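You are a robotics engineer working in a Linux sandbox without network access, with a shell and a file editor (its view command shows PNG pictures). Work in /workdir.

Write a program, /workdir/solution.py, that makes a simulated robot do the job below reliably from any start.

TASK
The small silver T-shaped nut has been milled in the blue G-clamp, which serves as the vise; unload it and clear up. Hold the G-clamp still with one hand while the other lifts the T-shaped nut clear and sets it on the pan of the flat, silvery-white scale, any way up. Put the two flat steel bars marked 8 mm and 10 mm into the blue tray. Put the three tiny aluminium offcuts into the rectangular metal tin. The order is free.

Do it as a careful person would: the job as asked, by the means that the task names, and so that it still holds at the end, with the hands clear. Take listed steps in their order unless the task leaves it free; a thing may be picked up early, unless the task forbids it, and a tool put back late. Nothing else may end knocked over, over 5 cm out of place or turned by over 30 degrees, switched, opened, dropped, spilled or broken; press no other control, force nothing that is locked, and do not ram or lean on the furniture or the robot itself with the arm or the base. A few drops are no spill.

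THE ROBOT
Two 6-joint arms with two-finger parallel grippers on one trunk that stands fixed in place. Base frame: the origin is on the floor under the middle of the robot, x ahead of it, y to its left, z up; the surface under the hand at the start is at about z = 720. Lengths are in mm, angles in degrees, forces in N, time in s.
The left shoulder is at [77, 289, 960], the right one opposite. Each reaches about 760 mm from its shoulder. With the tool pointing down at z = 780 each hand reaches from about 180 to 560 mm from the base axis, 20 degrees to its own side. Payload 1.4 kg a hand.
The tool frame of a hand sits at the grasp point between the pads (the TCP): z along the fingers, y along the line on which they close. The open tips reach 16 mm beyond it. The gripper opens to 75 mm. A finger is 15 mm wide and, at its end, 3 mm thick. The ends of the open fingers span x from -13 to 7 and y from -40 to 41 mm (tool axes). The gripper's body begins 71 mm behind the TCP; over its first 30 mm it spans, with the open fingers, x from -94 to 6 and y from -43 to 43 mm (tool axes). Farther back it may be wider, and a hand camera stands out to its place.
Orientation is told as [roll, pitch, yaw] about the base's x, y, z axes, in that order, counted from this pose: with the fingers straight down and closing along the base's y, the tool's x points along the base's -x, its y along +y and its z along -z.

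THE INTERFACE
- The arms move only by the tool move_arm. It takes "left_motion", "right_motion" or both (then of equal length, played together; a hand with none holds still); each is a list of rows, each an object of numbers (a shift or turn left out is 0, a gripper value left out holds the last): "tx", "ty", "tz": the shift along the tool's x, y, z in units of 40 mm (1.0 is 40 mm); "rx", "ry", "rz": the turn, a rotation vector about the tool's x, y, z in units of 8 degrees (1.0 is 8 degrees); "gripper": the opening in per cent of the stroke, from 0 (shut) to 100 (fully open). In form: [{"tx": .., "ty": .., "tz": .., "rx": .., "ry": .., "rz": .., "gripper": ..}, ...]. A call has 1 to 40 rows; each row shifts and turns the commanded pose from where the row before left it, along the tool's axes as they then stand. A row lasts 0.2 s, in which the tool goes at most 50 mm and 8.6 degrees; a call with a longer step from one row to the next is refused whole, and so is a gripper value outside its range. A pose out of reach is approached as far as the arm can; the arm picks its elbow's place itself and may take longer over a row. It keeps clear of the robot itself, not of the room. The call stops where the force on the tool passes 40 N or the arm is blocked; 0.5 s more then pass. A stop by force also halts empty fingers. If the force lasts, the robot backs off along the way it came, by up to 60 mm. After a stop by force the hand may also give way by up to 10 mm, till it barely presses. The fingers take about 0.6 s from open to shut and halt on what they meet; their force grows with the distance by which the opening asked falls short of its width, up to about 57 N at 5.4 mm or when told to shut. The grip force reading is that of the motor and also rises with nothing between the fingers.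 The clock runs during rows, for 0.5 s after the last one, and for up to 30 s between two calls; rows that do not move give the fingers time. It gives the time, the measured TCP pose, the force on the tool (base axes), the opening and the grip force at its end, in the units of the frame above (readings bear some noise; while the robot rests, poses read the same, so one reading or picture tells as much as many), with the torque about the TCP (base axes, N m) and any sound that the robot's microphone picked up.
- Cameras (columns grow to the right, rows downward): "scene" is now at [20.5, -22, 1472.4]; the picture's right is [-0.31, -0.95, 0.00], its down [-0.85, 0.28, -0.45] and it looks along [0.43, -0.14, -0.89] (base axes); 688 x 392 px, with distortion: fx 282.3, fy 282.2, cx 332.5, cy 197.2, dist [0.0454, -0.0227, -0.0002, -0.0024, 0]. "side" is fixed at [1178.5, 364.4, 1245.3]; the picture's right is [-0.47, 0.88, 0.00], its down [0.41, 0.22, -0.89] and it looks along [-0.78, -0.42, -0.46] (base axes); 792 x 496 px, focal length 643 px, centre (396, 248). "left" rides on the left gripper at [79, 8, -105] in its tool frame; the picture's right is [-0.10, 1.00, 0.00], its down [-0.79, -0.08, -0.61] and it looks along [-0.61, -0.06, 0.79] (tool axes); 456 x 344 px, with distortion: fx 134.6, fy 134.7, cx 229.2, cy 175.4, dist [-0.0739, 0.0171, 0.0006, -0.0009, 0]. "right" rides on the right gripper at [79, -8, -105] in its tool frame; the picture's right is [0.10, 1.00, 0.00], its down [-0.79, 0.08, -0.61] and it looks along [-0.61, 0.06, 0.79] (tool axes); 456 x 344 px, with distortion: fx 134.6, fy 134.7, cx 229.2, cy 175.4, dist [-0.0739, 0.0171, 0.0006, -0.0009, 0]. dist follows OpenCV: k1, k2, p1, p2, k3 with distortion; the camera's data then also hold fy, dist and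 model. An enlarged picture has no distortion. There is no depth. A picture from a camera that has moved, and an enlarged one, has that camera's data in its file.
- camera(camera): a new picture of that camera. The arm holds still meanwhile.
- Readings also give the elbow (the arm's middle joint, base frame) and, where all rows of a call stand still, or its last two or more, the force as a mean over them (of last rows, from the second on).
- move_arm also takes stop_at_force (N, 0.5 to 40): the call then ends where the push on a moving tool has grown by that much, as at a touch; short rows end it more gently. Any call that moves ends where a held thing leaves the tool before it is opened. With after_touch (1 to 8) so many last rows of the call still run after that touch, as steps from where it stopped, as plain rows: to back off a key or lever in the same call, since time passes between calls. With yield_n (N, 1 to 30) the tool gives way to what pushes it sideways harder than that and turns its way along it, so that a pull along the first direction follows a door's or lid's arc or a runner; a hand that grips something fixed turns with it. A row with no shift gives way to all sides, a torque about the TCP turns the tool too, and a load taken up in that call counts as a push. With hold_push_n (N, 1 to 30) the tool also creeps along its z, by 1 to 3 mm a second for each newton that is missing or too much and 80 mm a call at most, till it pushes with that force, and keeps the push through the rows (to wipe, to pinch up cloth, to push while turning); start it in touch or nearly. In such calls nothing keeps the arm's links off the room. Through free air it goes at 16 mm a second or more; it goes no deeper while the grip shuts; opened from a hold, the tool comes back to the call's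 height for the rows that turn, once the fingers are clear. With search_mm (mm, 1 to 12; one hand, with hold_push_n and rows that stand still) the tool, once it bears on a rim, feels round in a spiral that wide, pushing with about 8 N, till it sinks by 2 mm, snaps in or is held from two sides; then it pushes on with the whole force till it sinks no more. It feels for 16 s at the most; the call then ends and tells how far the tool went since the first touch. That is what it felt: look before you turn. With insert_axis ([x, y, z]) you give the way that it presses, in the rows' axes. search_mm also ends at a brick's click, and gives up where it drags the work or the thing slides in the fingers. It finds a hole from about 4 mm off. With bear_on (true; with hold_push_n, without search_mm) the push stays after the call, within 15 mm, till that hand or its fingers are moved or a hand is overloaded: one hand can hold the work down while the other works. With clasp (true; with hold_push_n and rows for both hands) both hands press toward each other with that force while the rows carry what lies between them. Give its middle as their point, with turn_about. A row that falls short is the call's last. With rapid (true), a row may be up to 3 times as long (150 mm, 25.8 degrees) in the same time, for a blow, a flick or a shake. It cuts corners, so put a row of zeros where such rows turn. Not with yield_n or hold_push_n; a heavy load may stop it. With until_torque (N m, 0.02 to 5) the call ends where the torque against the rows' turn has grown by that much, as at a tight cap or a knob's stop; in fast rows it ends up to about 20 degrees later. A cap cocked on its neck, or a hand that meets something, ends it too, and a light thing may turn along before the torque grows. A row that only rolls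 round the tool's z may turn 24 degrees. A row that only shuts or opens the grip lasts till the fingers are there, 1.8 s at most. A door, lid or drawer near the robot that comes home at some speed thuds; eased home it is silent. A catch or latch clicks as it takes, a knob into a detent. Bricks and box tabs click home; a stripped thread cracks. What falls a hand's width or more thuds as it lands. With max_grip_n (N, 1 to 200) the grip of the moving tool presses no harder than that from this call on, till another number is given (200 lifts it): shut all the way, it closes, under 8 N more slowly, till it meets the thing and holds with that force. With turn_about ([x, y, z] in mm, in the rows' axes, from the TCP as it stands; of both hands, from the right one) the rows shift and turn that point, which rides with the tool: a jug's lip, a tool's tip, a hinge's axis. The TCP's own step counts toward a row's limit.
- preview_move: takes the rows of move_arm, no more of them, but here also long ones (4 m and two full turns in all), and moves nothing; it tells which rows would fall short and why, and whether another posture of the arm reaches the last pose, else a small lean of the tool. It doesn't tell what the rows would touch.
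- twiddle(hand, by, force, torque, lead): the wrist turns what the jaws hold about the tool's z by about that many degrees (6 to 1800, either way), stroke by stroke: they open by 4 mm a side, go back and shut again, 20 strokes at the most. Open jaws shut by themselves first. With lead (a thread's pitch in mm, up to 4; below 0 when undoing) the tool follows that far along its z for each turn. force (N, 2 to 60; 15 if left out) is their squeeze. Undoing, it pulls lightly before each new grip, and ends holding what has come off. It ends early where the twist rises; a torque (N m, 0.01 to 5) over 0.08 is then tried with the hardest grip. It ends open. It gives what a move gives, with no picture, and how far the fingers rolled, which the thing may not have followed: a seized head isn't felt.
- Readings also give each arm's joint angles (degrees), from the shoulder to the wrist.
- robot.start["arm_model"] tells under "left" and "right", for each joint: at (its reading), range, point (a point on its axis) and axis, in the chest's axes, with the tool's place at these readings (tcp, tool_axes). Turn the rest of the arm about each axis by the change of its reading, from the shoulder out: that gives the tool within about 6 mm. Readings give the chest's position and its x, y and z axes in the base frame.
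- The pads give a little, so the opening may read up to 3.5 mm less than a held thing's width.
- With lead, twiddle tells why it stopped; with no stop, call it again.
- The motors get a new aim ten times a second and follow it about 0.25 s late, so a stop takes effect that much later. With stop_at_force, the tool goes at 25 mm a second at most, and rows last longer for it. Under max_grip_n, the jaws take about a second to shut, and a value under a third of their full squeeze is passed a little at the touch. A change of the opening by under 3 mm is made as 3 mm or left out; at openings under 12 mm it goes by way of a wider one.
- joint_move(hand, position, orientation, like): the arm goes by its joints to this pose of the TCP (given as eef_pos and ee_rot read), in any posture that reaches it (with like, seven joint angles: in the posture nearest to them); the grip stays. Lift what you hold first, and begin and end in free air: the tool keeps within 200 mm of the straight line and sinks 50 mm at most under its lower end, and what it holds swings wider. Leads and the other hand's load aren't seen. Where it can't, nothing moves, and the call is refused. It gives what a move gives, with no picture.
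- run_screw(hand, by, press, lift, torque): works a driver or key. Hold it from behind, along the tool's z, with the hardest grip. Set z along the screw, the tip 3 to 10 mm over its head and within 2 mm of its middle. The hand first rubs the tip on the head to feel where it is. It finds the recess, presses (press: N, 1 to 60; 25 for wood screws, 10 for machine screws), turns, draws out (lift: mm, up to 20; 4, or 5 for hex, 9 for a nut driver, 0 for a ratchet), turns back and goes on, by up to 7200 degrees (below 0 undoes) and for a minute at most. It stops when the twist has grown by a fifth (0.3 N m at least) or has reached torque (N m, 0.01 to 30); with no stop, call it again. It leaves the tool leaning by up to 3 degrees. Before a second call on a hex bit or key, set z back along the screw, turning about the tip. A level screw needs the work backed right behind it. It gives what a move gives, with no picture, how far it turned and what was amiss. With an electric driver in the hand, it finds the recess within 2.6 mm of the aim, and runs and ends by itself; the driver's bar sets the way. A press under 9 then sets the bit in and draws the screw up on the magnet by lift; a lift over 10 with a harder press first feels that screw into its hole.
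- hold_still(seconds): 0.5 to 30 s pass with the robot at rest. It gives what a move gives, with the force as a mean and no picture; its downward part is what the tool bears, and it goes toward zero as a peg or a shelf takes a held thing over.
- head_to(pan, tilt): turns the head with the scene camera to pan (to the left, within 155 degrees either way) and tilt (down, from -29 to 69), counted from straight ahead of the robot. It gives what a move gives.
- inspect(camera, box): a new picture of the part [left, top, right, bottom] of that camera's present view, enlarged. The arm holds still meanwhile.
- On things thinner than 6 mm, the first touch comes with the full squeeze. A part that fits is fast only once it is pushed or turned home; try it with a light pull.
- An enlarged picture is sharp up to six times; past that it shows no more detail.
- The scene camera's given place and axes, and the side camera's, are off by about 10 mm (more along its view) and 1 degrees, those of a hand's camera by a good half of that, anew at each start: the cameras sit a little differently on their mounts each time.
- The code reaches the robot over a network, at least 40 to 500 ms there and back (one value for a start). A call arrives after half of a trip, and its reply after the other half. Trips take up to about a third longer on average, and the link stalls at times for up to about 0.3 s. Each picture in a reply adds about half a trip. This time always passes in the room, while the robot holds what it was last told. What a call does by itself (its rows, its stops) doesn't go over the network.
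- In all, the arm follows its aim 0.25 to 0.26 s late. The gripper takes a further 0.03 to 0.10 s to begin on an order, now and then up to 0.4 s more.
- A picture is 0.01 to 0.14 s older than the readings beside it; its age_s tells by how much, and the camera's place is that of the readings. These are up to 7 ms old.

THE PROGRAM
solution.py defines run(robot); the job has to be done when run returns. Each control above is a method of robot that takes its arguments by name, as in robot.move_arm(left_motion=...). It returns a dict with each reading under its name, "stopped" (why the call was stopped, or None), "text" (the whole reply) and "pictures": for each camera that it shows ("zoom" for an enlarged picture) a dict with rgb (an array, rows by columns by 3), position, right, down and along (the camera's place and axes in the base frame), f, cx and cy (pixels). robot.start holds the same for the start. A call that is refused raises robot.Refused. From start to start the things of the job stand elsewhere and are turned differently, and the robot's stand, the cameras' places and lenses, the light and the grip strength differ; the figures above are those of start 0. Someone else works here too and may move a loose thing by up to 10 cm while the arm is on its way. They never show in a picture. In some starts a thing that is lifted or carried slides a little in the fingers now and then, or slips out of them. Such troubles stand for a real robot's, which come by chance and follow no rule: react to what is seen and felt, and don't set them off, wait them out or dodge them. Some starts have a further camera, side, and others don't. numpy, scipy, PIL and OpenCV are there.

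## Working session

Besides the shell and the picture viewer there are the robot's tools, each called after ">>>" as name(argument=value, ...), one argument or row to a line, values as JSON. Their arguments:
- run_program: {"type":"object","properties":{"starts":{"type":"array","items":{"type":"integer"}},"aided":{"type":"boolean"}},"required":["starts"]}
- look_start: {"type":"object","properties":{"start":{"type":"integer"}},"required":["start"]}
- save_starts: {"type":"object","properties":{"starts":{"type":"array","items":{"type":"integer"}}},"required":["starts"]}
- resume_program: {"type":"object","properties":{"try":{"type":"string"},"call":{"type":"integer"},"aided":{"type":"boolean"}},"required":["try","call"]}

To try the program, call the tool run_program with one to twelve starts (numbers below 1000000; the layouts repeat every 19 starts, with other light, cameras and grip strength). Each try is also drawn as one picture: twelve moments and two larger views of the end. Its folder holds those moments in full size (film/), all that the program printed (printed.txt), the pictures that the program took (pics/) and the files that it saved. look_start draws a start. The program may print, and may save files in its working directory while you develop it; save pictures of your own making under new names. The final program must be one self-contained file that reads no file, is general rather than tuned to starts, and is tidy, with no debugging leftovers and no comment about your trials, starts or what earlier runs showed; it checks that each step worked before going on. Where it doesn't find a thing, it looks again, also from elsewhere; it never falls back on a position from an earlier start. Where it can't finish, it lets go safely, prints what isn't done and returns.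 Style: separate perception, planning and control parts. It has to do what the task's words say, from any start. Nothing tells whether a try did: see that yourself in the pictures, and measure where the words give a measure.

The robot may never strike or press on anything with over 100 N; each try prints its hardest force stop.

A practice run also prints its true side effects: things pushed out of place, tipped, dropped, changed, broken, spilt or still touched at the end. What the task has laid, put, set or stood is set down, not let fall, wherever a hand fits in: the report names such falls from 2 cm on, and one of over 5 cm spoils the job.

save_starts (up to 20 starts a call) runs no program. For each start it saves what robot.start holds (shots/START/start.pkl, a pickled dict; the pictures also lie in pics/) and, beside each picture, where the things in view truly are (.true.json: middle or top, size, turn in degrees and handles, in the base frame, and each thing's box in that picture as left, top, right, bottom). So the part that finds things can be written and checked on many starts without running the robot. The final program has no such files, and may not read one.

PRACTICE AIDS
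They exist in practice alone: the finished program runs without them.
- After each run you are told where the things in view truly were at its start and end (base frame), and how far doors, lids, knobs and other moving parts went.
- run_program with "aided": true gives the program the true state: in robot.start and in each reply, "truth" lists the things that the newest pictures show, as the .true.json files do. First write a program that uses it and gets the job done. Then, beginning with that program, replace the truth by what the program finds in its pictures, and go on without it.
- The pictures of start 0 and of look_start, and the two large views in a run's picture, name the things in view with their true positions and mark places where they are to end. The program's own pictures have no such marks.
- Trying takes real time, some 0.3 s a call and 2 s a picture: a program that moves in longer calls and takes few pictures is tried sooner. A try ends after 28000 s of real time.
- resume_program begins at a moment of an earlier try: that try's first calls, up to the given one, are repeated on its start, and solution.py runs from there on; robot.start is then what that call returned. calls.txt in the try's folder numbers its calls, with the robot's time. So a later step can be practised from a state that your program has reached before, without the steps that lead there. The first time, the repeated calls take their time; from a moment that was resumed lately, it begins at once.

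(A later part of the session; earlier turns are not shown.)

```bash
cd /workdir && ls -la . src dev && wc -l src/*.py && cat src/a_geometry.py
```

```text
.:
total 52
drwxr-xr-x 10 agent agent 4096 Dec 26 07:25 .
drwxr-xr-x 22 root  root  4096 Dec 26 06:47 ..
drwxr-xr-x  2 agent agent 4096 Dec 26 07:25 __pycache__
drwxr-xr-x  3 agent agent 4096 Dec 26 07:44 dev
-rw-r--r--  1 agent agent  557 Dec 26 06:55 lay.py
-rw-r--r--  1 agent agent  831 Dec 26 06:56 mont.py
drwxr-xr-x  2 agent agent 4096 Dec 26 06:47 pics
drwxr-xr-x 22 agent agent 4096 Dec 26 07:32 runs
drwxr-xr-x 21 agent agent 4096 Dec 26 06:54 shots
-rw-r--r--  1 agent agent 1212 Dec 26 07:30 solution.py
drwxr-xr-x  2 agent agent 4096 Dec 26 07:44 src
drwxr-xr-x  3 agent agent 4096 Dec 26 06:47 start0
drwxr-xr-x  2 agent agent 4096 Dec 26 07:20 v

dev:
total 33248
drwxr-xr-x  3 agent agent     4096 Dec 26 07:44 .
drwxr-xr-x 10 agent agent     4096 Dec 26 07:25 ..
drwxr-xr-x  2 agent agent     4096 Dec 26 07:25 __pycache__
-rw-r--r--  1 agent agent    78225 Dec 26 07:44 _all.py
-rw-r--r--  1 agent agent 33738699 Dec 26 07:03 cal0.pkl
-rw-r--r--  1 agent agent     4351 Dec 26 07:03 ef.py
-rw-r--r--  1 agent agent    29471 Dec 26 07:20 err0.pkl
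-rw-r--r--  1 agent agent    29471 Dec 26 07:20 err16.pkl
-rw-r--r--  1 agent agent    29471 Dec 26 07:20 err8.pkl
-rw-r--r--  1 agent agent     1693 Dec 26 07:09 k1.py
-rw-r--r--  1 agent agent     3579 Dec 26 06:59 kin0.py
-rw-r--r--  1 agent agent     2941 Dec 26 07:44 lib.py
-rw-r--r--  1 agent agent     1949 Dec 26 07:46 o1.txt
-rw-r--r--  1 agent agent     2198 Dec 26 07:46 o2.txt
-rw-r--r--  1 agent agent      469 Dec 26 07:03 t1.py
-rw-r--r--  1 agent agent     2234 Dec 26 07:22 t10.py
-rw-r--r--  1 agent agent      311 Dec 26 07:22 t11.py
-rw-r--r--  1 agent agent      507 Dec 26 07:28 t12.py
-rw-r--r--  1 agent agent     2519 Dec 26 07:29 t13.py
-rw-r--r--  1 agent agent      659 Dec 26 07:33 t14.py
-rw-r--r--  1 agent agent     2039 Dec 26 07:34 t15.py
-rw-r--r--  1 agent agent      693 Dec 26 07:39 t16.py
-rw-r--r--  1 agent agent      505 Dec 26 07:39 t17.py
-rw-r--r--  1 agent agent      520 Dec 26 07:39 t18.py
-rw-r--r--  1 agent agent     1250 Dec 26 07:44 t19.py
-rw-r--r--  1 agent agent     2566 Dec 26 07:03 t2.py
-rw-r--r--  1 agent agent     1000 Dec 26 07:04 t3.py
-rw-r--r--  1 agent agent     1533 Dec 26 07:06 t4.py
-rw-r--r--  1 agent agent      260 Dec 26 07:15 t5.py
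-rw-r--r--  1 agent agent     1146 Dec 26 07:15 t6.py
-rw-r--r--  1 agent agent      445 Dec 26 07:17 t7.py
-rw-r--r--  1 agent agent     2017 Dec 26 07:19 t8.py
-rw-r--r--  1 agent agent     7765 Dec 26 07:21 t8.txt
-rw-r--r--  1 agent agent     3350 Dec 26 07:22 t9.py

src:
total 96
drwxr-xr-x  2 agent agent  4096 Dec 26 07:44 .
drwxr-xr-x 10 agent agent  4096 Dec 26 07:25 ..
-rw-r--r--  1 agent agent 15553 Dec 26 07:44 a_geometry.py
-rw-r--r--  1 agent agent  6933 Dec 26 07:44 b_view.py
-rw-r--r--  1 agent agent 10066 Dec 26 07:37 c_belief.py
-rw-r--r--  1 agent agent 13921 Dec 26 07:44 d_world.py
-rw-r--r--  1 agent agent 15190 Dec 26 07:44 e_plan.py
-rw-r--r--  1 agent agent  6159 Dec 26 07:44 f_control.py
-rw-r--r--  1 agent agent 10403 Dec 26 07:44 g_job.py
  343 src/a_geometry.py
  133 src/b_view.py
  185 src/c_belief.py
  279 src/d_world.py
  266 src/e_plan.py
  126 src/f_control.py
  243 src/g_job.py
 1575 total
"""Unload the G-clamp and clear up the bench.

The file has five parts: geometry and models, perception, planning, control and the job.
Lengths are in mm and angles in radians unless a name says otherwise; a pose is a 4 x 4
matrix in the base frame.
"""

import itertools
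from collections import namedtuple

import cv2
import numpy as np
from numpy import degrees, radians
from numpy.linalg import inv as inverse
from scipy.spatial import cKDTree
from scipy.spatial.transform import Rotation

# ======================================================================================
# Geometry and models
# ======================================================================================

BENCH = 720.0
HANDS = ("left", "right")
X, Y, Z = np.eye(3)
DOWN = np.diag([-1.0, 1.0, -1.0])


def unit(v):
    return v / np.maximum(np.linalg.norm(v, axis=-1, keepdims=True), 1e-9)


def rot(vector):
    vector = np.asarray(vector, float)
    return Rotation.from_rotvec(vector.reshape(-1, 3)).as_matrix().reshape(*vector.shape, 3)


def about(axis, angle):
    return rot(np.multiply.outer(angle, axis))


def rotvec(matrix):
    return Rotation.from_matrix(matrix).as_rotvec()


def vectors(*parts):
    return np.stack(np.broadcast_arrays(*parts), -1)


def pose(position=(0, 0, 0), axes=np.eye(3)):
    result = np.zeros(np.broadcast_shapes(np.shape(position)[:-1], axes.shape[:-2]) + (4, 4))
    result[..., :3, :3], result[..., :3, 3], result[..., 3, 3] = axes, position, 1
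    return result


def twist(six):
    """The pose of a shift and a rotation vector."""
    return pose(six[:3], rot(six[3:]))


def apply(frame, points):
    """A point or a list of points, taken from one frame (or from each of many) to the base."""
    origin = frame[..., None, :3, 3] if np.ndim(points) > 1 else frame[..., :3, 3]
    return np.asarray(points, float) @ frame[..., :3, :3].swapaxes(-1, -2) + origin


def raised(frame, height):
    return pose(frame[..., :3, 3] + np.multiply.outer(height, Z), frame[..., :3, :3])


def blend(start, end, share):
    step = np.multiply.outer(share, end[:3, 3] - start[:3, 3])
    return pose(start[:3, 3] + step, start[:3, :3] @ about(rotvec(start[:3, :3].T @ end[:3, :3]), share))


def apart(first, second):
    """The distance and the angle between two poses."""
    cosine = (np.trace(first[:3, :3].T @ second[:3, :3]) - 1) / 2
    return np.linalg.norm(first[:3, 3] - second[:3, 3]), np.arccos(np.clip(cosine, -1, 1))


def wrap(angle):
    return (angle + np.pi) % (2 * np.pi) - np.pi


def attitude(heading, lean=0.0, roll=0.0):
    """Tool axes: the fingers slant towards the heading by lean and to its left by roll."""
    return about(Z, heading) @ about(X, roll) @ about(-Y, lean) @ DOWN


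class Kinematics:
    """One arm. Its joints are azimuth, shoulder, elbow, wrist pitch, wrist yaw and roll."""

    OFFSETS = np.array([[0, 0, 0], [20, 0, 0], [0, 0, 264], [-60, 0, 245], [0, 0, 74], [0, 0, 0]], float)
    AXES = np.array([Z, Y, Y, Y, -X, Z])
    TCP = np.array([44.0, 0.0, 166.3])
    LOW = radians([-140, -85, 22, -85, -80, -114])
    HIGH = radians([140, 114, 170, 85, 80, 114])

    def __init__(self, chest, hand):
        self.side = 1 if hand == "left" else -1
        self.root = np.add(chest, [60, 300 * self.side, 0])

    def links(self, joints):
        """The pose of each link at its joint, and of the tool."""
        steps = pose(self.OFFSETS, rot(np.asarray(joints)[..., None] * self.AXES))
        frames = [pose(self.root)]
        for index in range(6):
            frames.append(frames[-1] @ steps[..., index, :, :])
        return frames[1:] + [frames[-1] @ pose(self.TCP)]

    def forward(self, joints):
        return self.links(joints)[-1]

    def solve(self, tool):
        """The joint angles for a tool pose, and by how far the stretched arm falls short of it."""
        x, y, z = np.moveaxis(apply(tool, -self.TCP) - self.root, -1, 0)
        azimuth = np.arctan2(y, x)
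        local = about(-Z, azimuth) @ tool[..., :3, :3]
        pitch = np.arctan2(local[..., 0, 2], local[..., 2, 2])
        out = np.hypot(x, y) - self.OFFSETS[1, 0] - self.OFFSETS[4, 2] * np.sin(pitch)
        up = z - self.OFFSETS[4, 2] * np.cos(pitch)
        upper, fore, span = self.OFFSETS[2, 2], np.linalg.norm(self.OFFSETS[3]), np.hypot(out, up)
        bend = np.arccos(np.clip((span ** 2 - upper ** 2 - fore ** 2) / (2 * upper * fore), -1, 1))
        shoulder = np.arctan2(out, up) - np.arctan2(fore * np.sin(bend), upper + fore * np.cos(bend))
        elbow = bend + np.arctan2(-self.OFFSETS[3, 0], self.OFFSETS[3, 2])
        yaw, roll = np.arcsin(np.clip(local[..., 1, 2], -1, 1)), np.arctan2(local[..., 1, 0], local[..., 1, 1])
        return vectors(azimuth, shoulder, elbow, wrap(pitch - shoulder - elbow), yaw, roll), span - upper - fore

    def margin(self, tool):
        """How far the joints stay from their limits at a pose; below zero where it is out of reach."""
        joints, short = self.solve(tool)
        return np.minimum(joints - self.LOW, self.HIGH - joints).min(-1) - np.maximum(short, 0) / 100


def cuboid(xs, ys, zs):
    return np.array(list(itertools.product(xs, ys, zs)), float)


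def finger_points(sections, front):
    """Points on both faces of one finger, whose pad lies in the plane y = 0."""
    points = []
    for z in (16, 12, 8, 4, 0, -5, -10, -16, -23, -31, -40, -50, -62):
        rear, thick = (np.interp(-z, -sections[:, 0], sections[:, k]) for k in (1, 2))
        points += itertools.product(np.linspace(rear, front, 4 if z > 0 else 6), (0, thick), (z,))
    return np.array(points)


class Gripper:
    """The hand's shape in its tool frame."""

    STROKE = 75.0
    FRONT = 7.0
    # Sections of a finger from the tip on: z, its rear x and its thickness.
    SECTIONS = np.array([[16, -5, 3], [0, -19, 5.5], [-10, -28, 7], [-20, -38, 11], [-30, -48, 15],
                         [-40, -62, 19], [-50, -94, 26], [-66, -94, 28]], float)
    FINGER = finger_points(SECTIONS, FRONT)
    PAD = np.array([(x, 0, z) for x in np.arange(-40, 7.1, 1.0) for z in np.arange(-24, 16.1, 1.0)
                    if x > -5 - 0.87 * (16 - z)])
    CASING = [cuboid((-96, 8), (-43, 43), (-85, -60)), cuboid((-94, -15), (-27, 27), (-140, -85))]
    # Balls (x, y, z, radius) that cover the carriage, the motor, the camera and its stalk.
    BALLS = np.array([(x, y, -74, 17) for x in (-82, -56, -31, -6) for y in (-29, 0, 29)]
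                     + [(-44, 0, z, 32) for z in (-105, -135, -166)]
                     + [(x, 0, -121, 9) for x in (5, 25, 45, 62)] + [(87, y, -119, 16) for y in (-8, 8)], float)

    @classmethod
    def fingers(cls, opening):
        """Points on both fingers, for one opening or for each of many."""
        one = cls.FINGER + np.multiply.outer(np.divide(opening, 2), Y)[..., None, :]
        return np.concatenate([one, one * [1, -1, 1]], -2)

    @classmethod
    def hulls(cls, opening):
        """The hand as convex pieces, each given by its corners."""
        pieces = list(cls.CASING)
        for side in (-1, 1):
            rings = [cuboid((rear, cls.FRONT), (side * opening / 2, side * (opening / 2 + thick)), (z,))
                     for z, rear, thick in cls.SECTIONS]
            pieces += [np.concatenate(pair) for pair in zip(rings, rings[1:])]
        return pieces


Block = namedtuple("Block", "length width foot top corner wall", defaults=(0.0, 0.0))
Rod = namedtuple("Rod", "start end radius rise")
Edges = namedtuple("Edges", "point tangent faces radius line")


def rounded_rectangle(length, width, corner, z, centre=(0, 0)):
    """The straight pieces of an outline, anticlockwise, as pairs of end points."""
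    arc = np.linspace(0, np.pi / 2, 4 if corner else 1)
    points = []
    for quarter, (sx, sy) in enumerate([(1, 1), (-1, 1), (-1, -1), (1, -1)]):
        for angle in arc + quarter * np.pi / 2:
            points.append([centre[0] + sx * (length / 2 - corner) + corner * np.cos(angle),
                           centre[1] + sy * (width / 2 - corner) + corner * np.sin(angle), z])
    points = np.array(points)
    return [(a, b) for a, b in zip(points, np.roll(points, -1, 0)) if np.linalg.norm(b - a) > 0.5]


def outward(start, end):
    return unit(np.cross(end - start, Z))


def top_lines(*outline, **where):
    return [(a, b, Z, Z) for a, b in rounded_rectangle(*outline, **where)]


def foot_lines(*outline):
    return [(a, b, outward(a, b), outward(a, b)) for a, b in rounded_rectangle(*outline)]


def block_lines(block):
    """The creases of a square-cornered block, each with the normals of its two faces."""
    foot = foot_lines(block.length, block.width, 0, block.foot)
    upright = [(b, b + Z * (block.top - block.foot), face, np.cross(Z, face)) for _, b, face, _ in foot]
    return top_lines(block.length, block.width, 0, block.top) + foot + upright


def sample_edges(lines, rods, spacing):
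    """Points along creases and along both outlines of round rods."""
    strands = [(a, b, (first, second), np.zeros(3)) for a, b, first, second in lines]
    for rod in rods:
        radius = np.array([rod.radius, rod.radius, rod.rise])
        strands += [(rod.start, rod.end, (Z, Z), radius), (rod.end, rod.start, (Z, Z), radius)]
    rows = []
    for index, (a, b, faces, radius) in enumerate(strands):
        count = max(1, round(np.linalg.norm(b - a) / spacing))
        rows += [(a + (b - a) * (k + 0.5) / count, unit(b - a), faces, radius, index) for k in range(count)]
    return Edges(*map(np.array, zip(*rows)))


class Shape:
    """A kind of part in its own frame, whose origin lies in the middle of its foot."""

    def __init__(self, name, size, slack, outline, lines=(), blocks=(), rods=(), blur=0.35, period=np.pi,
                 blank=0, lettering=()):
        self.name, self.size, self.slack = name, np.array(size, float), np.array(slack, float)
        self.blocks, self.rods, self.blur, self.period, self.blank = blocks, rods, blur, period, blank
        self.lettering = np.array(lettering, float)
        self.radius = np.hypot(*size[:2]) / 2
        self.spacing = spacing = 2.5 if self.radius < 50 else 5.0
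        self.edges = sample_edges(lines, rods, spacing)
        self.outline = sample_edges(outline, (), 1.5 * spacing)

    def distance(self, points):
        """The signed distance of points from the part."""
        result = np.full(points.shape[:-1], np.inf)
        for block in self.blocks:
            over = np.abs(points[..., :2]) - [block.length / 2 - block.corner, block.width / 2 - block.corner]
            flat = np.linalg.norm(np.maximum(over, 0), axis=-1) + np.minimum(over.max(-1), 0) - block.corner
            if block.wall:
                flat = np.abs(flat + block.wall / 2) - block.wall / 2
            result = np.minimum(result, self.joined(flat, points[..., 2] - block.top))
        for rod in self.rods:
            half, offset = (rod.end - rod.start) / 2, points - (rod.start + rod.end) / 2
            along = offset @ unit(half)
            across = (offset - along[..., None] * unit(half)) * [1, 1, rod.radius / rod.rise]
            radial = np.linalg.norm(across, axis=-1) - rod.radius
            result = np.minimum(result, self.joined(radial, np.abs(along) - np.linalg.norm(half)))
        return result

    @staticmethod
    def joined(first, second):
        return np.hypot(np.maximum(first, 0), np.maximum(second, 0)) + np.minimum(np.maximum(first, second), 0)


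def block_shape(name, size, slack, **looks):
    block = Block(size[0], size[1], 0, size[2])
    return Shape(name, size, slack, top_lines(size[0], size[1], 0, size[2]), block_lines(block), [block], **looks)


def box_shape(name, size, corner, inset):
    """An open box whose visible rim and foot lie inset from its nominal size."""
    length, width, height = size
    rim = top_lines(length - inset, width - inset, corner, height - 0.3)
    lines = rim + foot_lines(length - 1, width - 1, corner, 2.0)
    return Shape(name, size, (0.7, 0.7, 0.5), rim, lines, [Block(length, width, 0, height, corner, 3.5)], blur=0.6)


def nut_shape():
    base, boss = Block(26, 22, 0, 9), Block(26, 12.5, 9, 18)
    top = top_lines(26, 12.5, 0, 18) + top_lines(11, 11, 5.5, 18)
    lines = block_lines(base) + block_lines(boss) + top_lines(11, 11, 5.5, 18)
    hidden_seam = [line for line in lines if abs(line[2][0]) > 0.5 and line[0][2] == line[1][2] == 9]
    lines = [line for line in lines if not any(line is seam for seam in hidden_seam)]
    return Shape("nut", (26, 22, 18), (0.2, 0.2, 0.2), top, lines, [base, boss], blank=1)


def scale_shape():
    top = top_lines(169, 219, 22, 17.7) + top_lines(60, 24, 0, 18, centre=DISPLAY)
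    lines = top + top_lines(18.6, 18.6, 9.3, 21, centre=(55, -87))
    return Shape("scale", (170, 220, 18), (0.7, 0.7, 0.5), top, lines, [Block(170, 220, 0, 18, 22)],
                 blur=0.7, period=2 * np.pi)


def clamp_centre_line():
    """The middle of the clamp's frame, from the screw's boss round to the anvil."""
    arc = np.linspace(0, np.pi / 2, 5)
    near = [(-9.5 - 28 * np.cos(a), 11 + 28 * np.sin(a), 11) for a in arc]
    far = [(58.5 + 28 * np.sin(a), 11 + 28 * np.cos(a), 11) for a in arc]
    return np.array([(-38.5, -12, 13.5)] + near + far + [(85, -19, 14)])


def clamp_shape():
    def on_screw(start, end, radius):
        return Rod(np.array([start, *SCREW_AXIS]), np.array([end, *SCREW_AXIS]), radius, radius)

    line = clamp_centre_line()
    frame = [Rod(a, b, 10.7, 8.5) for a, b in zip(line, line[1:])]
    rib = [Rod(rod.start + 9 * Z, rod.end + 9 * Z, 2.0, 2.0) for rod in frame]
    screw = [on_screw(-50.5, -27, 11.5), on_screw(71.5, 84.5, 10.5), on_screw(-27, 11, 5.8),
             on_screw(-84, -50.5, 5.8), on_screw(17, 21.5, 10.7),
             Rod(np.array([-94.5, -50, 19.5]), np.array([-94.5, 11, 13]), 3.3, 3.3)]
    outline = []
    for rod, side in itertools.product(frame + screw[2:4], (-1, 1)):
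        shift = side * rod.radius * outward(rod.start, rod.end)
        outline.append((*[np.append((end + shift)[:2], 12.0) for end in (rod.start, rod.end)], Z, Z))
    return Shape("clamp", (194, 99, 27), (0.7, 0.5, 0.7), outline, rods=frame + rib + screw,
                 blur=0.8, period=2 * np.pi)


def fingertips_shape():
    """The outline of the open fingers' ends as the hand's camera sees it."""
    lines, half = [], Gripper.STROKE / 2
    for side in (-1, 1):
        outer = [(7, side * (half + thick), z) for z, thick in [(-22, 11.8), (-10.5, 7.1), (16, 2.7)]]
        chain = np.array(outer + [(x, side * half, z) for x, z in [(7, 16), (-4.5, 16), (-18.5, 0)]])
        lines += [(a, b, X, X) for a, b in zip(chain, chain[1:])]
    return Shape("fingertips", (1, 1, 1), (0, 0, 0), lines, lines, blur=0.25)


DISPLAY = (0.0, -88.0)
SCREW_AXIS = (-21.0, 16.0)
OFFCUT = block_shape("offcut", (23.5, 19.5, 12), (2.5, 1.5, 0.3), blank=15)
BAR = block_shape("bar", (70, 35, 9), (0.4, 0.4, 1.0), blank=8, lettering=vectors(np.arange(-16, 17, 4), 0, 9))
TRAY = box_shape("tray", (160, 110, 30), 8, 0.8)
TIN = box_shape("tin", (150, 100, 50), 8, 1.5)
NUT, SCALE, CLAMP, FINGERTIPS = nut_shape(), scale_shape(), clamp_shape(), fingertips_shape()

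# Where each kind of part belongs: how many there are, the height of the floor, and the spots on it.
Goal = namedtuple("Goal", "part count holder floor spots leeway")
GOALS = (Goal(OFFCUT, 3, TIN, 2.0, np.array([[-42, 0], [0, 0], [42, 0]]), (14, 18)),
         Goal(BAR, 2, TRAY, 3.0, np.array([[-36, 0], [36, 0]]), (16, 16)),
         Goal(NUT, 1, SCALE, 18.0, np.array([[0, 18]]), (48, 45)))
```

```bash
cd /workdir && cat src/b_view.py src/c_belief.py
```

```text
# ======================================================================================
# Perception
# ======================================================================================

BINS = 12


def direction_bin(tangent):
    return np.round(np.arctan2(tangent[..., 1], tangent[..., 0]) / np.pi * BINS).astype(int) % BINS


def sample(image, points):
    """Bilinear values of an image at a list of (column, row) points."""
    points = np.asarray(points, np.float32).reshape(-1, 2)
    padded = np.pad(points, ((0, 1024 - len(points) % 1024), (0, 0))).reshape(-1, 1024, 2)
    values = cv2.remap(image, padded, None, cv2.INTER_LINEAR, borderMode=cv2.BORDER_REPLICATE)
    return values.reshape(-1, *image.shape[2:])[:len(points)]


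def find_edgels(rgb):
    """The sharp edges of a picture: sub-pixel points, their tangents and their strengths."""
    level = np.sqrt(rgb.astype(np.float32) + 15)
    smooth = cv2.GaussianBlur(level, (0, 0), 0.9)
    gx, gy = (cv2.Scharr(smooth, cv2.CV_32F, dx, 1 - dx) / 32 for dx in (1, 0))
    xx, xy, yy = (gx * gx).mean(2), (gx * gy).mean(2), (gy * gy).mean(2)
    angle = 0.5 * np.arctan2(2 * xy, xx - yy)
    strength = np.sqrt((xx + yy + np.hypot(xx - yy, 2 * xy)) / 2)
    grain = max(np.percentile(strength[(rgb.max(2) < 250)], 35), 0.008)
    scaled = np.minimum(strength / grain * 50, 30000)
    dx, dy = ((scaled * part(angle)).astype(np.int16) for part in (np.cos, np.sin))
    rows, columns = np.nonzero(cv2.Canny(dx, dy, 50 * 2.8, 50 * 5.5, L2gradient=True)[2:-2, 2:-2])
    rows, columns = rows + 2, columns + 2
    points = np.stack([columns, rows], 1).astype(float)
    normal = np.stack([np.cos(angle[rows, columns]), np.sin(angle[rows, columns])], 1)
    far_back, back, peak, ahead, far_ahead = (sample(strength, points + k * normal) for k in (-4, -1, 0, 1, 4))
    offset = np.clip(0.5 * (back - ahead) / np.minimum(back - 2 * peak + ahead, -1e-6), -0.7, 0.7)
    sharp = peak - np.minimum(far_back, far_ahead) > np.maximum(0.5 * peak, 2 * grain)
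    return (points + offset[:, None] * normal)[sharp], (normal[:, ::-1] * [1, -1])[sharp], peak[sharp]


def distance_maps(points, tangents, shape):
    """For each direction, the distance of every cell from the nearest edgel that runs that way."""
    cells = np.round(points).astype(int)
    inside = (cells >= 0).all(1) & (cells < shape[::-1]).all(1)
    maps = []
    for angle in np.arange(BINS) * np.pi / BINS:
        chosen = inside & (np.abs(tangents @ [np.cos(angle), np.sin(angle)]) > np.cos(radians(13)))
        blank = np.ones(shape, np.uint8)
        blank[cells[chosen, 1], cells[chosen, 0]] = 0
        maps.append(np.minimum(cv2.distanceTransform(blank, cv2.DIST_L2, 5), 1e3))
    return np.array(maps)


class View:
    """One picture with its lens, the camera pose given with it, and its edges."""

    DIRECTION_WEIGHT = 4.0

    def __init__(self, picture, camera):
        self.camera, self.rgb = camera, picture["rgb"]
        axes = np.array([picture["right"], picture["down"], picture["along"]]).T
        self.given = pose(picture["position"], Rotation.from_matrix(axes).as_matrix())
        self.focal = np.array([picture["f"], picture.get("fy", picture["f"])])
        self.centre = np.array([picture["cx"], picture["cy"]])
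        self.distortion = np.array(picture.get("dist", np.zeros(5)), float)
        self.size = np.array(self.rgb.shape[1::-1])
        self.blocked = np.zeros(self.rgb.shape[:2], np.uint8)
        self.points, self.tangents, self.strengths = find_edgels(self.rgb)
        self.tree = cKDTree(self.keys(self.points, self.tangents))
        self.maps = None

    def keys(self, points, tangents):
        doubled = np.stack([tangents[:, 0] ** 2 - tangents[:, 1] ** 2, 2 * tangents[:, 0] * tangents[:, 1]], 1)
        return np.hstack([points, self.DIRECTION_WEIGHT * doubled])

    def pixels(self, points):
        """Where points given in the camera's frame appear."""
        flat = points[..., :2] / np.maximum(points[..., 2:], 1.0)
        x, y = flat[..., 0], flat[..., 1]
        k1, k2, p1, p2, k3 = self.distortion
        r2 = np.minimum(x * x + y * y, 4.5 if k2 > 0 else 2.2)
        radial = 1 + r2 * (k1 + r2 * (k2 + r2 * k3))
        bent = [x * radial + 2 * p1 * x * y + p2 * (r2 + 2 * x * x), y * radial + p1 * (r2 + 2 * y * y) + 2 * p2 * x * y]
        return np.stack(bent, -1) * self.focal + self.centre

    def rays(self, pixels):
        """The directions of pixels in the camera's frame."""
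        rays = np.column_stack([(pixels - self.centre) / self.focal, np.ones(len(pixels))])
        for _ in range(8 if self.distortion.any() else 0):
            rays[:, :2] += (pixels - self.pixels(rays)) / self.focal
        return rays

    def shows(self, points):
        """Which points, given in the camera's frame, lie in the picture and clear of the robot."""
        pixels = self.pixels(points)
        inside = (points[:, 2] > 15) & (pixels > 3).all(1) & (pixels < self.size - 4).all(1)
        cells = np.clip(pixels, 0, self.size - 1).astype(int)
        return inside & (self.blocked[cells[:, 1], cells[:, 0]] == 0)

    def box(self, centre, zoom):
        """The part of the picture round a pixel that gives this enlargement."""
        half = self.size / zoom / 2
        centre = np.clip(centre, half, self.size - half)
        return [int(round(value)) for value in (*(centre - half), *(centre + half))]

    def block(self, hulls):
        """Mark convex bodies, given in the camera's frame, as hiding what lies behind them."""
        for corners in hulls:
            corners = corners[corners[:, 2] > 5]
            if len(corners) > 2:
                pixels = np.clip(self.pixels(corners), -2e4, 2e4).astype(np.int32)
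                cv2.fillConvexPoly(self.blocked, cv2.convexHull(pixels), 1)
        reach = 2 * round(1.5 + self.focal[0] / 90) + 1
        self.blocked = cv2.dilate(self.blocked, cv2.getStructuringElement(cv2.MORPH_ELLIPSE, (reach, reach)))

    def edge_distance(self, pixels, bins):
        if self.maps is None:
            self.maps = distance_maps(self.points, self.tangents, self.rgb.shape[:2])
        cells = np.clip(np.round(pixels), 0, self.size - 1).astype(np.int32)
        return self.maps[bins, cells[..., 1], cells[..., 0]]

    def nearest_edges(self, pixels, tangents):
        """For each model point: the offset of the nearest like edgel across the edge, and its distance."""
        if not len(self.points):
            return np.zeros(len(pixels)), np.full(len(pixels), 1e3)
        _, index = self.tree.query(self.keys(pixels, tangents))
        gap = self.points[index] - pixels
        across = gap[:, 0] * tangents[:, 1] - gap[:, 1] * tangents[:, 0]
        along = np.maximum(np.abs((gap * tangents).sum(1)) - 1, 0)
        parallel = np.abs((self.tangents[index] * tangents).sum(1)) > np.cos(radians(22))
        return across, np.where(parallel, np.hypot(across, along), 1e3)


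class Thing:
    """A part that has been found. Its share of the belief is x, y, yaw and its three sizes."""

    def __init__(self, shape, slot, level=BENCH):
        self.shape, self.slot, self.level = shape, slot, level

    def frame(self, mean):
        x, y, yaw = mean[self.slot[:3]]
        return pose((x, y, self.level), about(Z, yaw))

    def stretch(self, mean):
        return mean[self.slot[3:]] / self.shape.size

    def points(self, mean, local):
        return apply(self.frame(mean), local * self.stretch(mean))

    def distance(self, mean, points, within):
        """The signed distance of points from the part, capped at within."""
        local = apply(inverse(self.frame(mean)), points) / self.stretch(mean)
        near = (np.abs(local) < self.shape.size * [0.5, 0.5, 1] + within + 2).all(-1)
        result = np.full(points.shape[:-1], float(within))
        result[near] = np.minimum(self.shape.distance(local[near]), within)
        return result

    def outside(self, mean, spots):
        """How far points on the bench lie outside the rectangle that the part covers."""
        local = apply(inverse(self.frame(mean)), np.insert(spots[..., :2], 2, 0, -1))
        over = np.abs(local[..., :2]) - mean[self.slot[3:5]] / 2
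        return Shape.joined(over[..., 0], over[..., 1])


class Trace:
    """The model edges that one view should show, and where they fall in it."""

    def __init__(self, view, things, occluders, mean, locate):
        self.view, self.things, self.locate = view, things, locate
        camera = locate(mean, view)
        self.local, columns = [], []
        for index, thing in enumerate(things):
            edges = thing.shape.edges
            sight = unit(apply(inverse(thing.frame(mean)), camera[:3, 3]) - edges.point)
            side = edges.radius * unit(np.cross(edges.tangent, sight))
            local = edges.point + edges.radius * unit(side)
            seen = np.einsum("nfk,nk->nf", edges.faces, sight).max(1) > 0.08
            seen &= view.shows(apply(inverse(camera), thing.points(mean, local)))
            seen[seen] = ~self.hidden(thing.points(mean, local[seen]), camera[:3, 3], occluders, mean)
            self.local.append(local[seen])
            here, ahead = (apply(inverse(camera), thing.points(mean, local[seen] + k * edges.tangent[seen]))
                           for k in (0, 1))
            step = view.pixels(ahead) - view.pixels(here)
            columns.append((np.full(len(step), index), 1000 * index + edges.line[seen], unit(step),
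                            np.minimum(np.linalg.norm(step, axis=1) * thing.shape.spacing / 3, 1),
                            thing.shape.blur * view.focal[0] / np.linalg.norm(here, axis=1),
                            np.abs(edges.tangent[seen]).argmax(1)))
        self.owner, self.line, self.tangent, self.share, self.blur, self.axis = map(np.concatenate, zip(*columns))

    @staticmethod
    def hidden(points, eye, occluders, mean):
        path = points[:, None] + unit(eye - points)[:, None] * np.arange(3, 120, 2.0)[:, None]
        low = (path[..., 2] < BENCH + 55) & (np.linalg.norm(path - eye, axis=-1) > 10)
        inside = np.zeros(low.shape, bool)
        for thing in occluders:
            inside[low] |= thing.distance(mean, path[low], 0) < -0.9
        return inside.any(1)

    def pixels(self, mean):
        points = np.concatenate([thing.points(mean, local) for thing, local in zip(self.things, self.local)])
        return self.view.pixels(apply(inverse(self.locate(mean, self.view)), points))

    def slopes(self, mean, active):
        base, nudges = self.pixels(mean), 1e-5 * np.eye(len(mean))[active]
        return np.stack([(self.pixels(mean + nudge) - base) / 1e-5 for nudge in nudges], -1)

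    def measure(self, mean, slack):
        """Offsets across the edges, their weights, and how surely each edge point was found."""
        across, distance = self.view.nearest_edges(self.pixels(mean), self.tangent)
        tolerance = np.hypot(0.9, self.blur)
        trust = self.share * np.exp(-0.5 * (distance / np.maximum(tolerance, slack)) ** 2)
        alike = np.bincount(self.line, trust)[self.line]
        variance = 0.5 + slack ** 2 + alike * (0.04 + 0.5 * self.blur ** 2)
        return across, trust / variance, self.share * (distance < 1.5 * tolerance)

    def unexplained(self, mean):
        """Which of the view's edgels lie off all model edges."""
        if not len(self.owner):
            return np.ones(len(self.view.points), bool)
        pixels = self.pixels(mean)
        distance, index = cKDTree(pixels).query(self.view.points, 3)
        index = np.minimum(index, len(pixels) - 1)
        across = np.abs(((self.view.points[:, None] - pixels[index]) * self.tangent[index, ::-1] * [1, -1]).sum(-1))
        return ~((across < 2 + 3 * self.blur[index]) & (distance < 3 + 6 * self.blur[index])).any(1)


Fit = namedtuple("Fit", "mean covariance support extent")


class Belief:
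    """A Gaussian belief over the poses of the parts and the errors of the cameras and arms."""

    def __init__(self):
        self.mean, self.covariance = np.zeros(0), np.zeros((0, 0))
        self.random = np.random.default_rng(0)

    def add(self, mean, deviation):
        slot = len(self.mean) + np.arange(len(deviation))
        self.mean = np.append(self.mean, np.zeros(len(slot)))
        self.covariance = np.pad(self.covariance, (0, len(slot)))
        self.reset(slot, mean, deviation)
        return slot

    def truncate(self, size):
        self.mean, self.covariance = self.mean[:size], self.covariance[:size, :size]

    def fade(self, slot, kept, deviation):
        """Let part of what is known of a wandering error lapse."""
        self.mean[slot] *= kept
        self.covariance[slot] *= kept
        self.covariance[:, slot] *= kept
        self.loosen(slot, np.sqrt(1 - kept ** 2) * deviation)

    def reset(self, slot, mean, deviation):
        self.mean[slot] = mean
        self.covariance[slot] = self.covariance[:, slot] = 0
        self.loosen(slot, deviation)

    def loosen(self, slot, deviation):
        self.covariance[slot, slot] += np.square(deviation)

    def adopt(self, fit):
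        self.mean, self.covariance = fit.mean, fit.covariance

    def fit(self, views, things, occluders, locate, camera_slots, search=True):
        """Align the things' edges with the pictures; the belief itself stays as it is."""
        active = np.concatenate([camera_slots] + [thing.slot for thing in things]).astype(int)
        prior, mean = self.covariance[np.ix_(active, active)], self.mean.copy()
        traces = [Trace(view, things, occluders, mean, locate) for view in views]
        if search and sum(len(trace.owner) for trace in traces):
            mean[active] += self.search(traces, active, prior)
            traces = [Trace(view, things, occluders, mean, locate) for view in views]
        traces = [trace for trace in traces if len(trace.owner)]
        if not traces:
            return Fit(mean, self.covariance, dict.fromkeys(things, 0.0), dict.fromkeys(things, 0.0))
        normal = np.concatenate([trace.tangent[:, ::-1] * [1, -1] for trace in traces])
        slopes = np.einsum("nk,nkm->nm", normal, np.concatenate([trace.slopes(mean, active) for trace in traces]))
        for slack in (3.0, 2.5, 2.0, 1.5, 1.0, 0.5, 0.0, 0.0):
            across, weight, found = map(np.concatenate, zip(*[trace.measure(mean, slack) for trace in traces]))
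            information = slopes.T @ (slopes * weight[:, None])
            pull = slopes.T @ (weight * across) + information @ (mean - self.mean)[active]
            gain = self.covariance[:, active] @ inverse(np.eye(len(active)) + information @ prior)
            mean = self.mean + gain @ pull
        covariance = self.covariance - gain @ information @ self.covariance[active]
        owner, share = (np.concatenate([getattr(trace, name) for trace in traces]) for name in ("owner", "share"))
        extent = np.bincount(owner, share, len(things))
        support = np.bincount(owner, found, len(things)) / np.maximum(extent, 1e-6)
        return Fit(mean, (covariance + covariance.T) / 2, dict(zip(things, support)), dict(zip(things, extent)))

    def search(self, traces, active, prior):
        """A coarse-to-fine random search along the belief's widest directions."""
        values, axes = np.linalg.eigh(prior)
        root = axes * np.sqrt(np.maximum(values, 0))
        stride = 1 + sum(len(trace.owner) for trace in traces) // 400
        traces = [trace for trace in traces if len(trace.owner)]
        motions = [trace.slopes(self.mean, active)[::stride] @ root for trace in traces]
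        stacked = np.concatenate(motions).reshape(-1, len(active))
        _, spread, modes = np.linalg.svd(stacked / np.sqrt(len(stacked) / 2), full_matrices=False)
        modes, spread = modes[spread > 0.7], spread[spread > 0.7]
        if not len(spread):
            return np.zeros(len(active))
        motions = [(motion @ modes.T).astype(np.float32) for motion in motions]
        pixels = [trace.pixels(self.mean)[::stride] for trace in traces]
        count = int(np.clip(150 * spread[0], 400, 4000))
        trials = self.random.normal(0, 1.2, (count, len(spread)))
        trials[0] = 0
        for reach in np.geomspace(max(spread[0] / 4, 2.5), 1.3, 4 + int(spread[0] > 8) * 3):
            score = -0.5 * np.square(trials).sum(1)
            for trace, base, motion in zip(traces, pixels, motions):
                moved = base + (trials @ motion.reshape(-1, len(spread)).T).reshape(len(trials), -1, 2)
                distance = trace.view.edge_distance(moved, direction_bin(trace.tangent[::stride]))
                score += 0.6 * np.exp(-0.5 * np.square(distance / reach)) @ trace.share[::stride]
            best = trials[np.argsort(-score)[:count // 25]]
            jitter = self.random.normal(0, np.minimum(0.5, 0.6 * reach / spread), (14 * len(best), len(spread)))
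            trials = np.concatenate([best, np.repeat(best, 14, 0) + jitter])
        return root @ modes.T @ trials[0]
```

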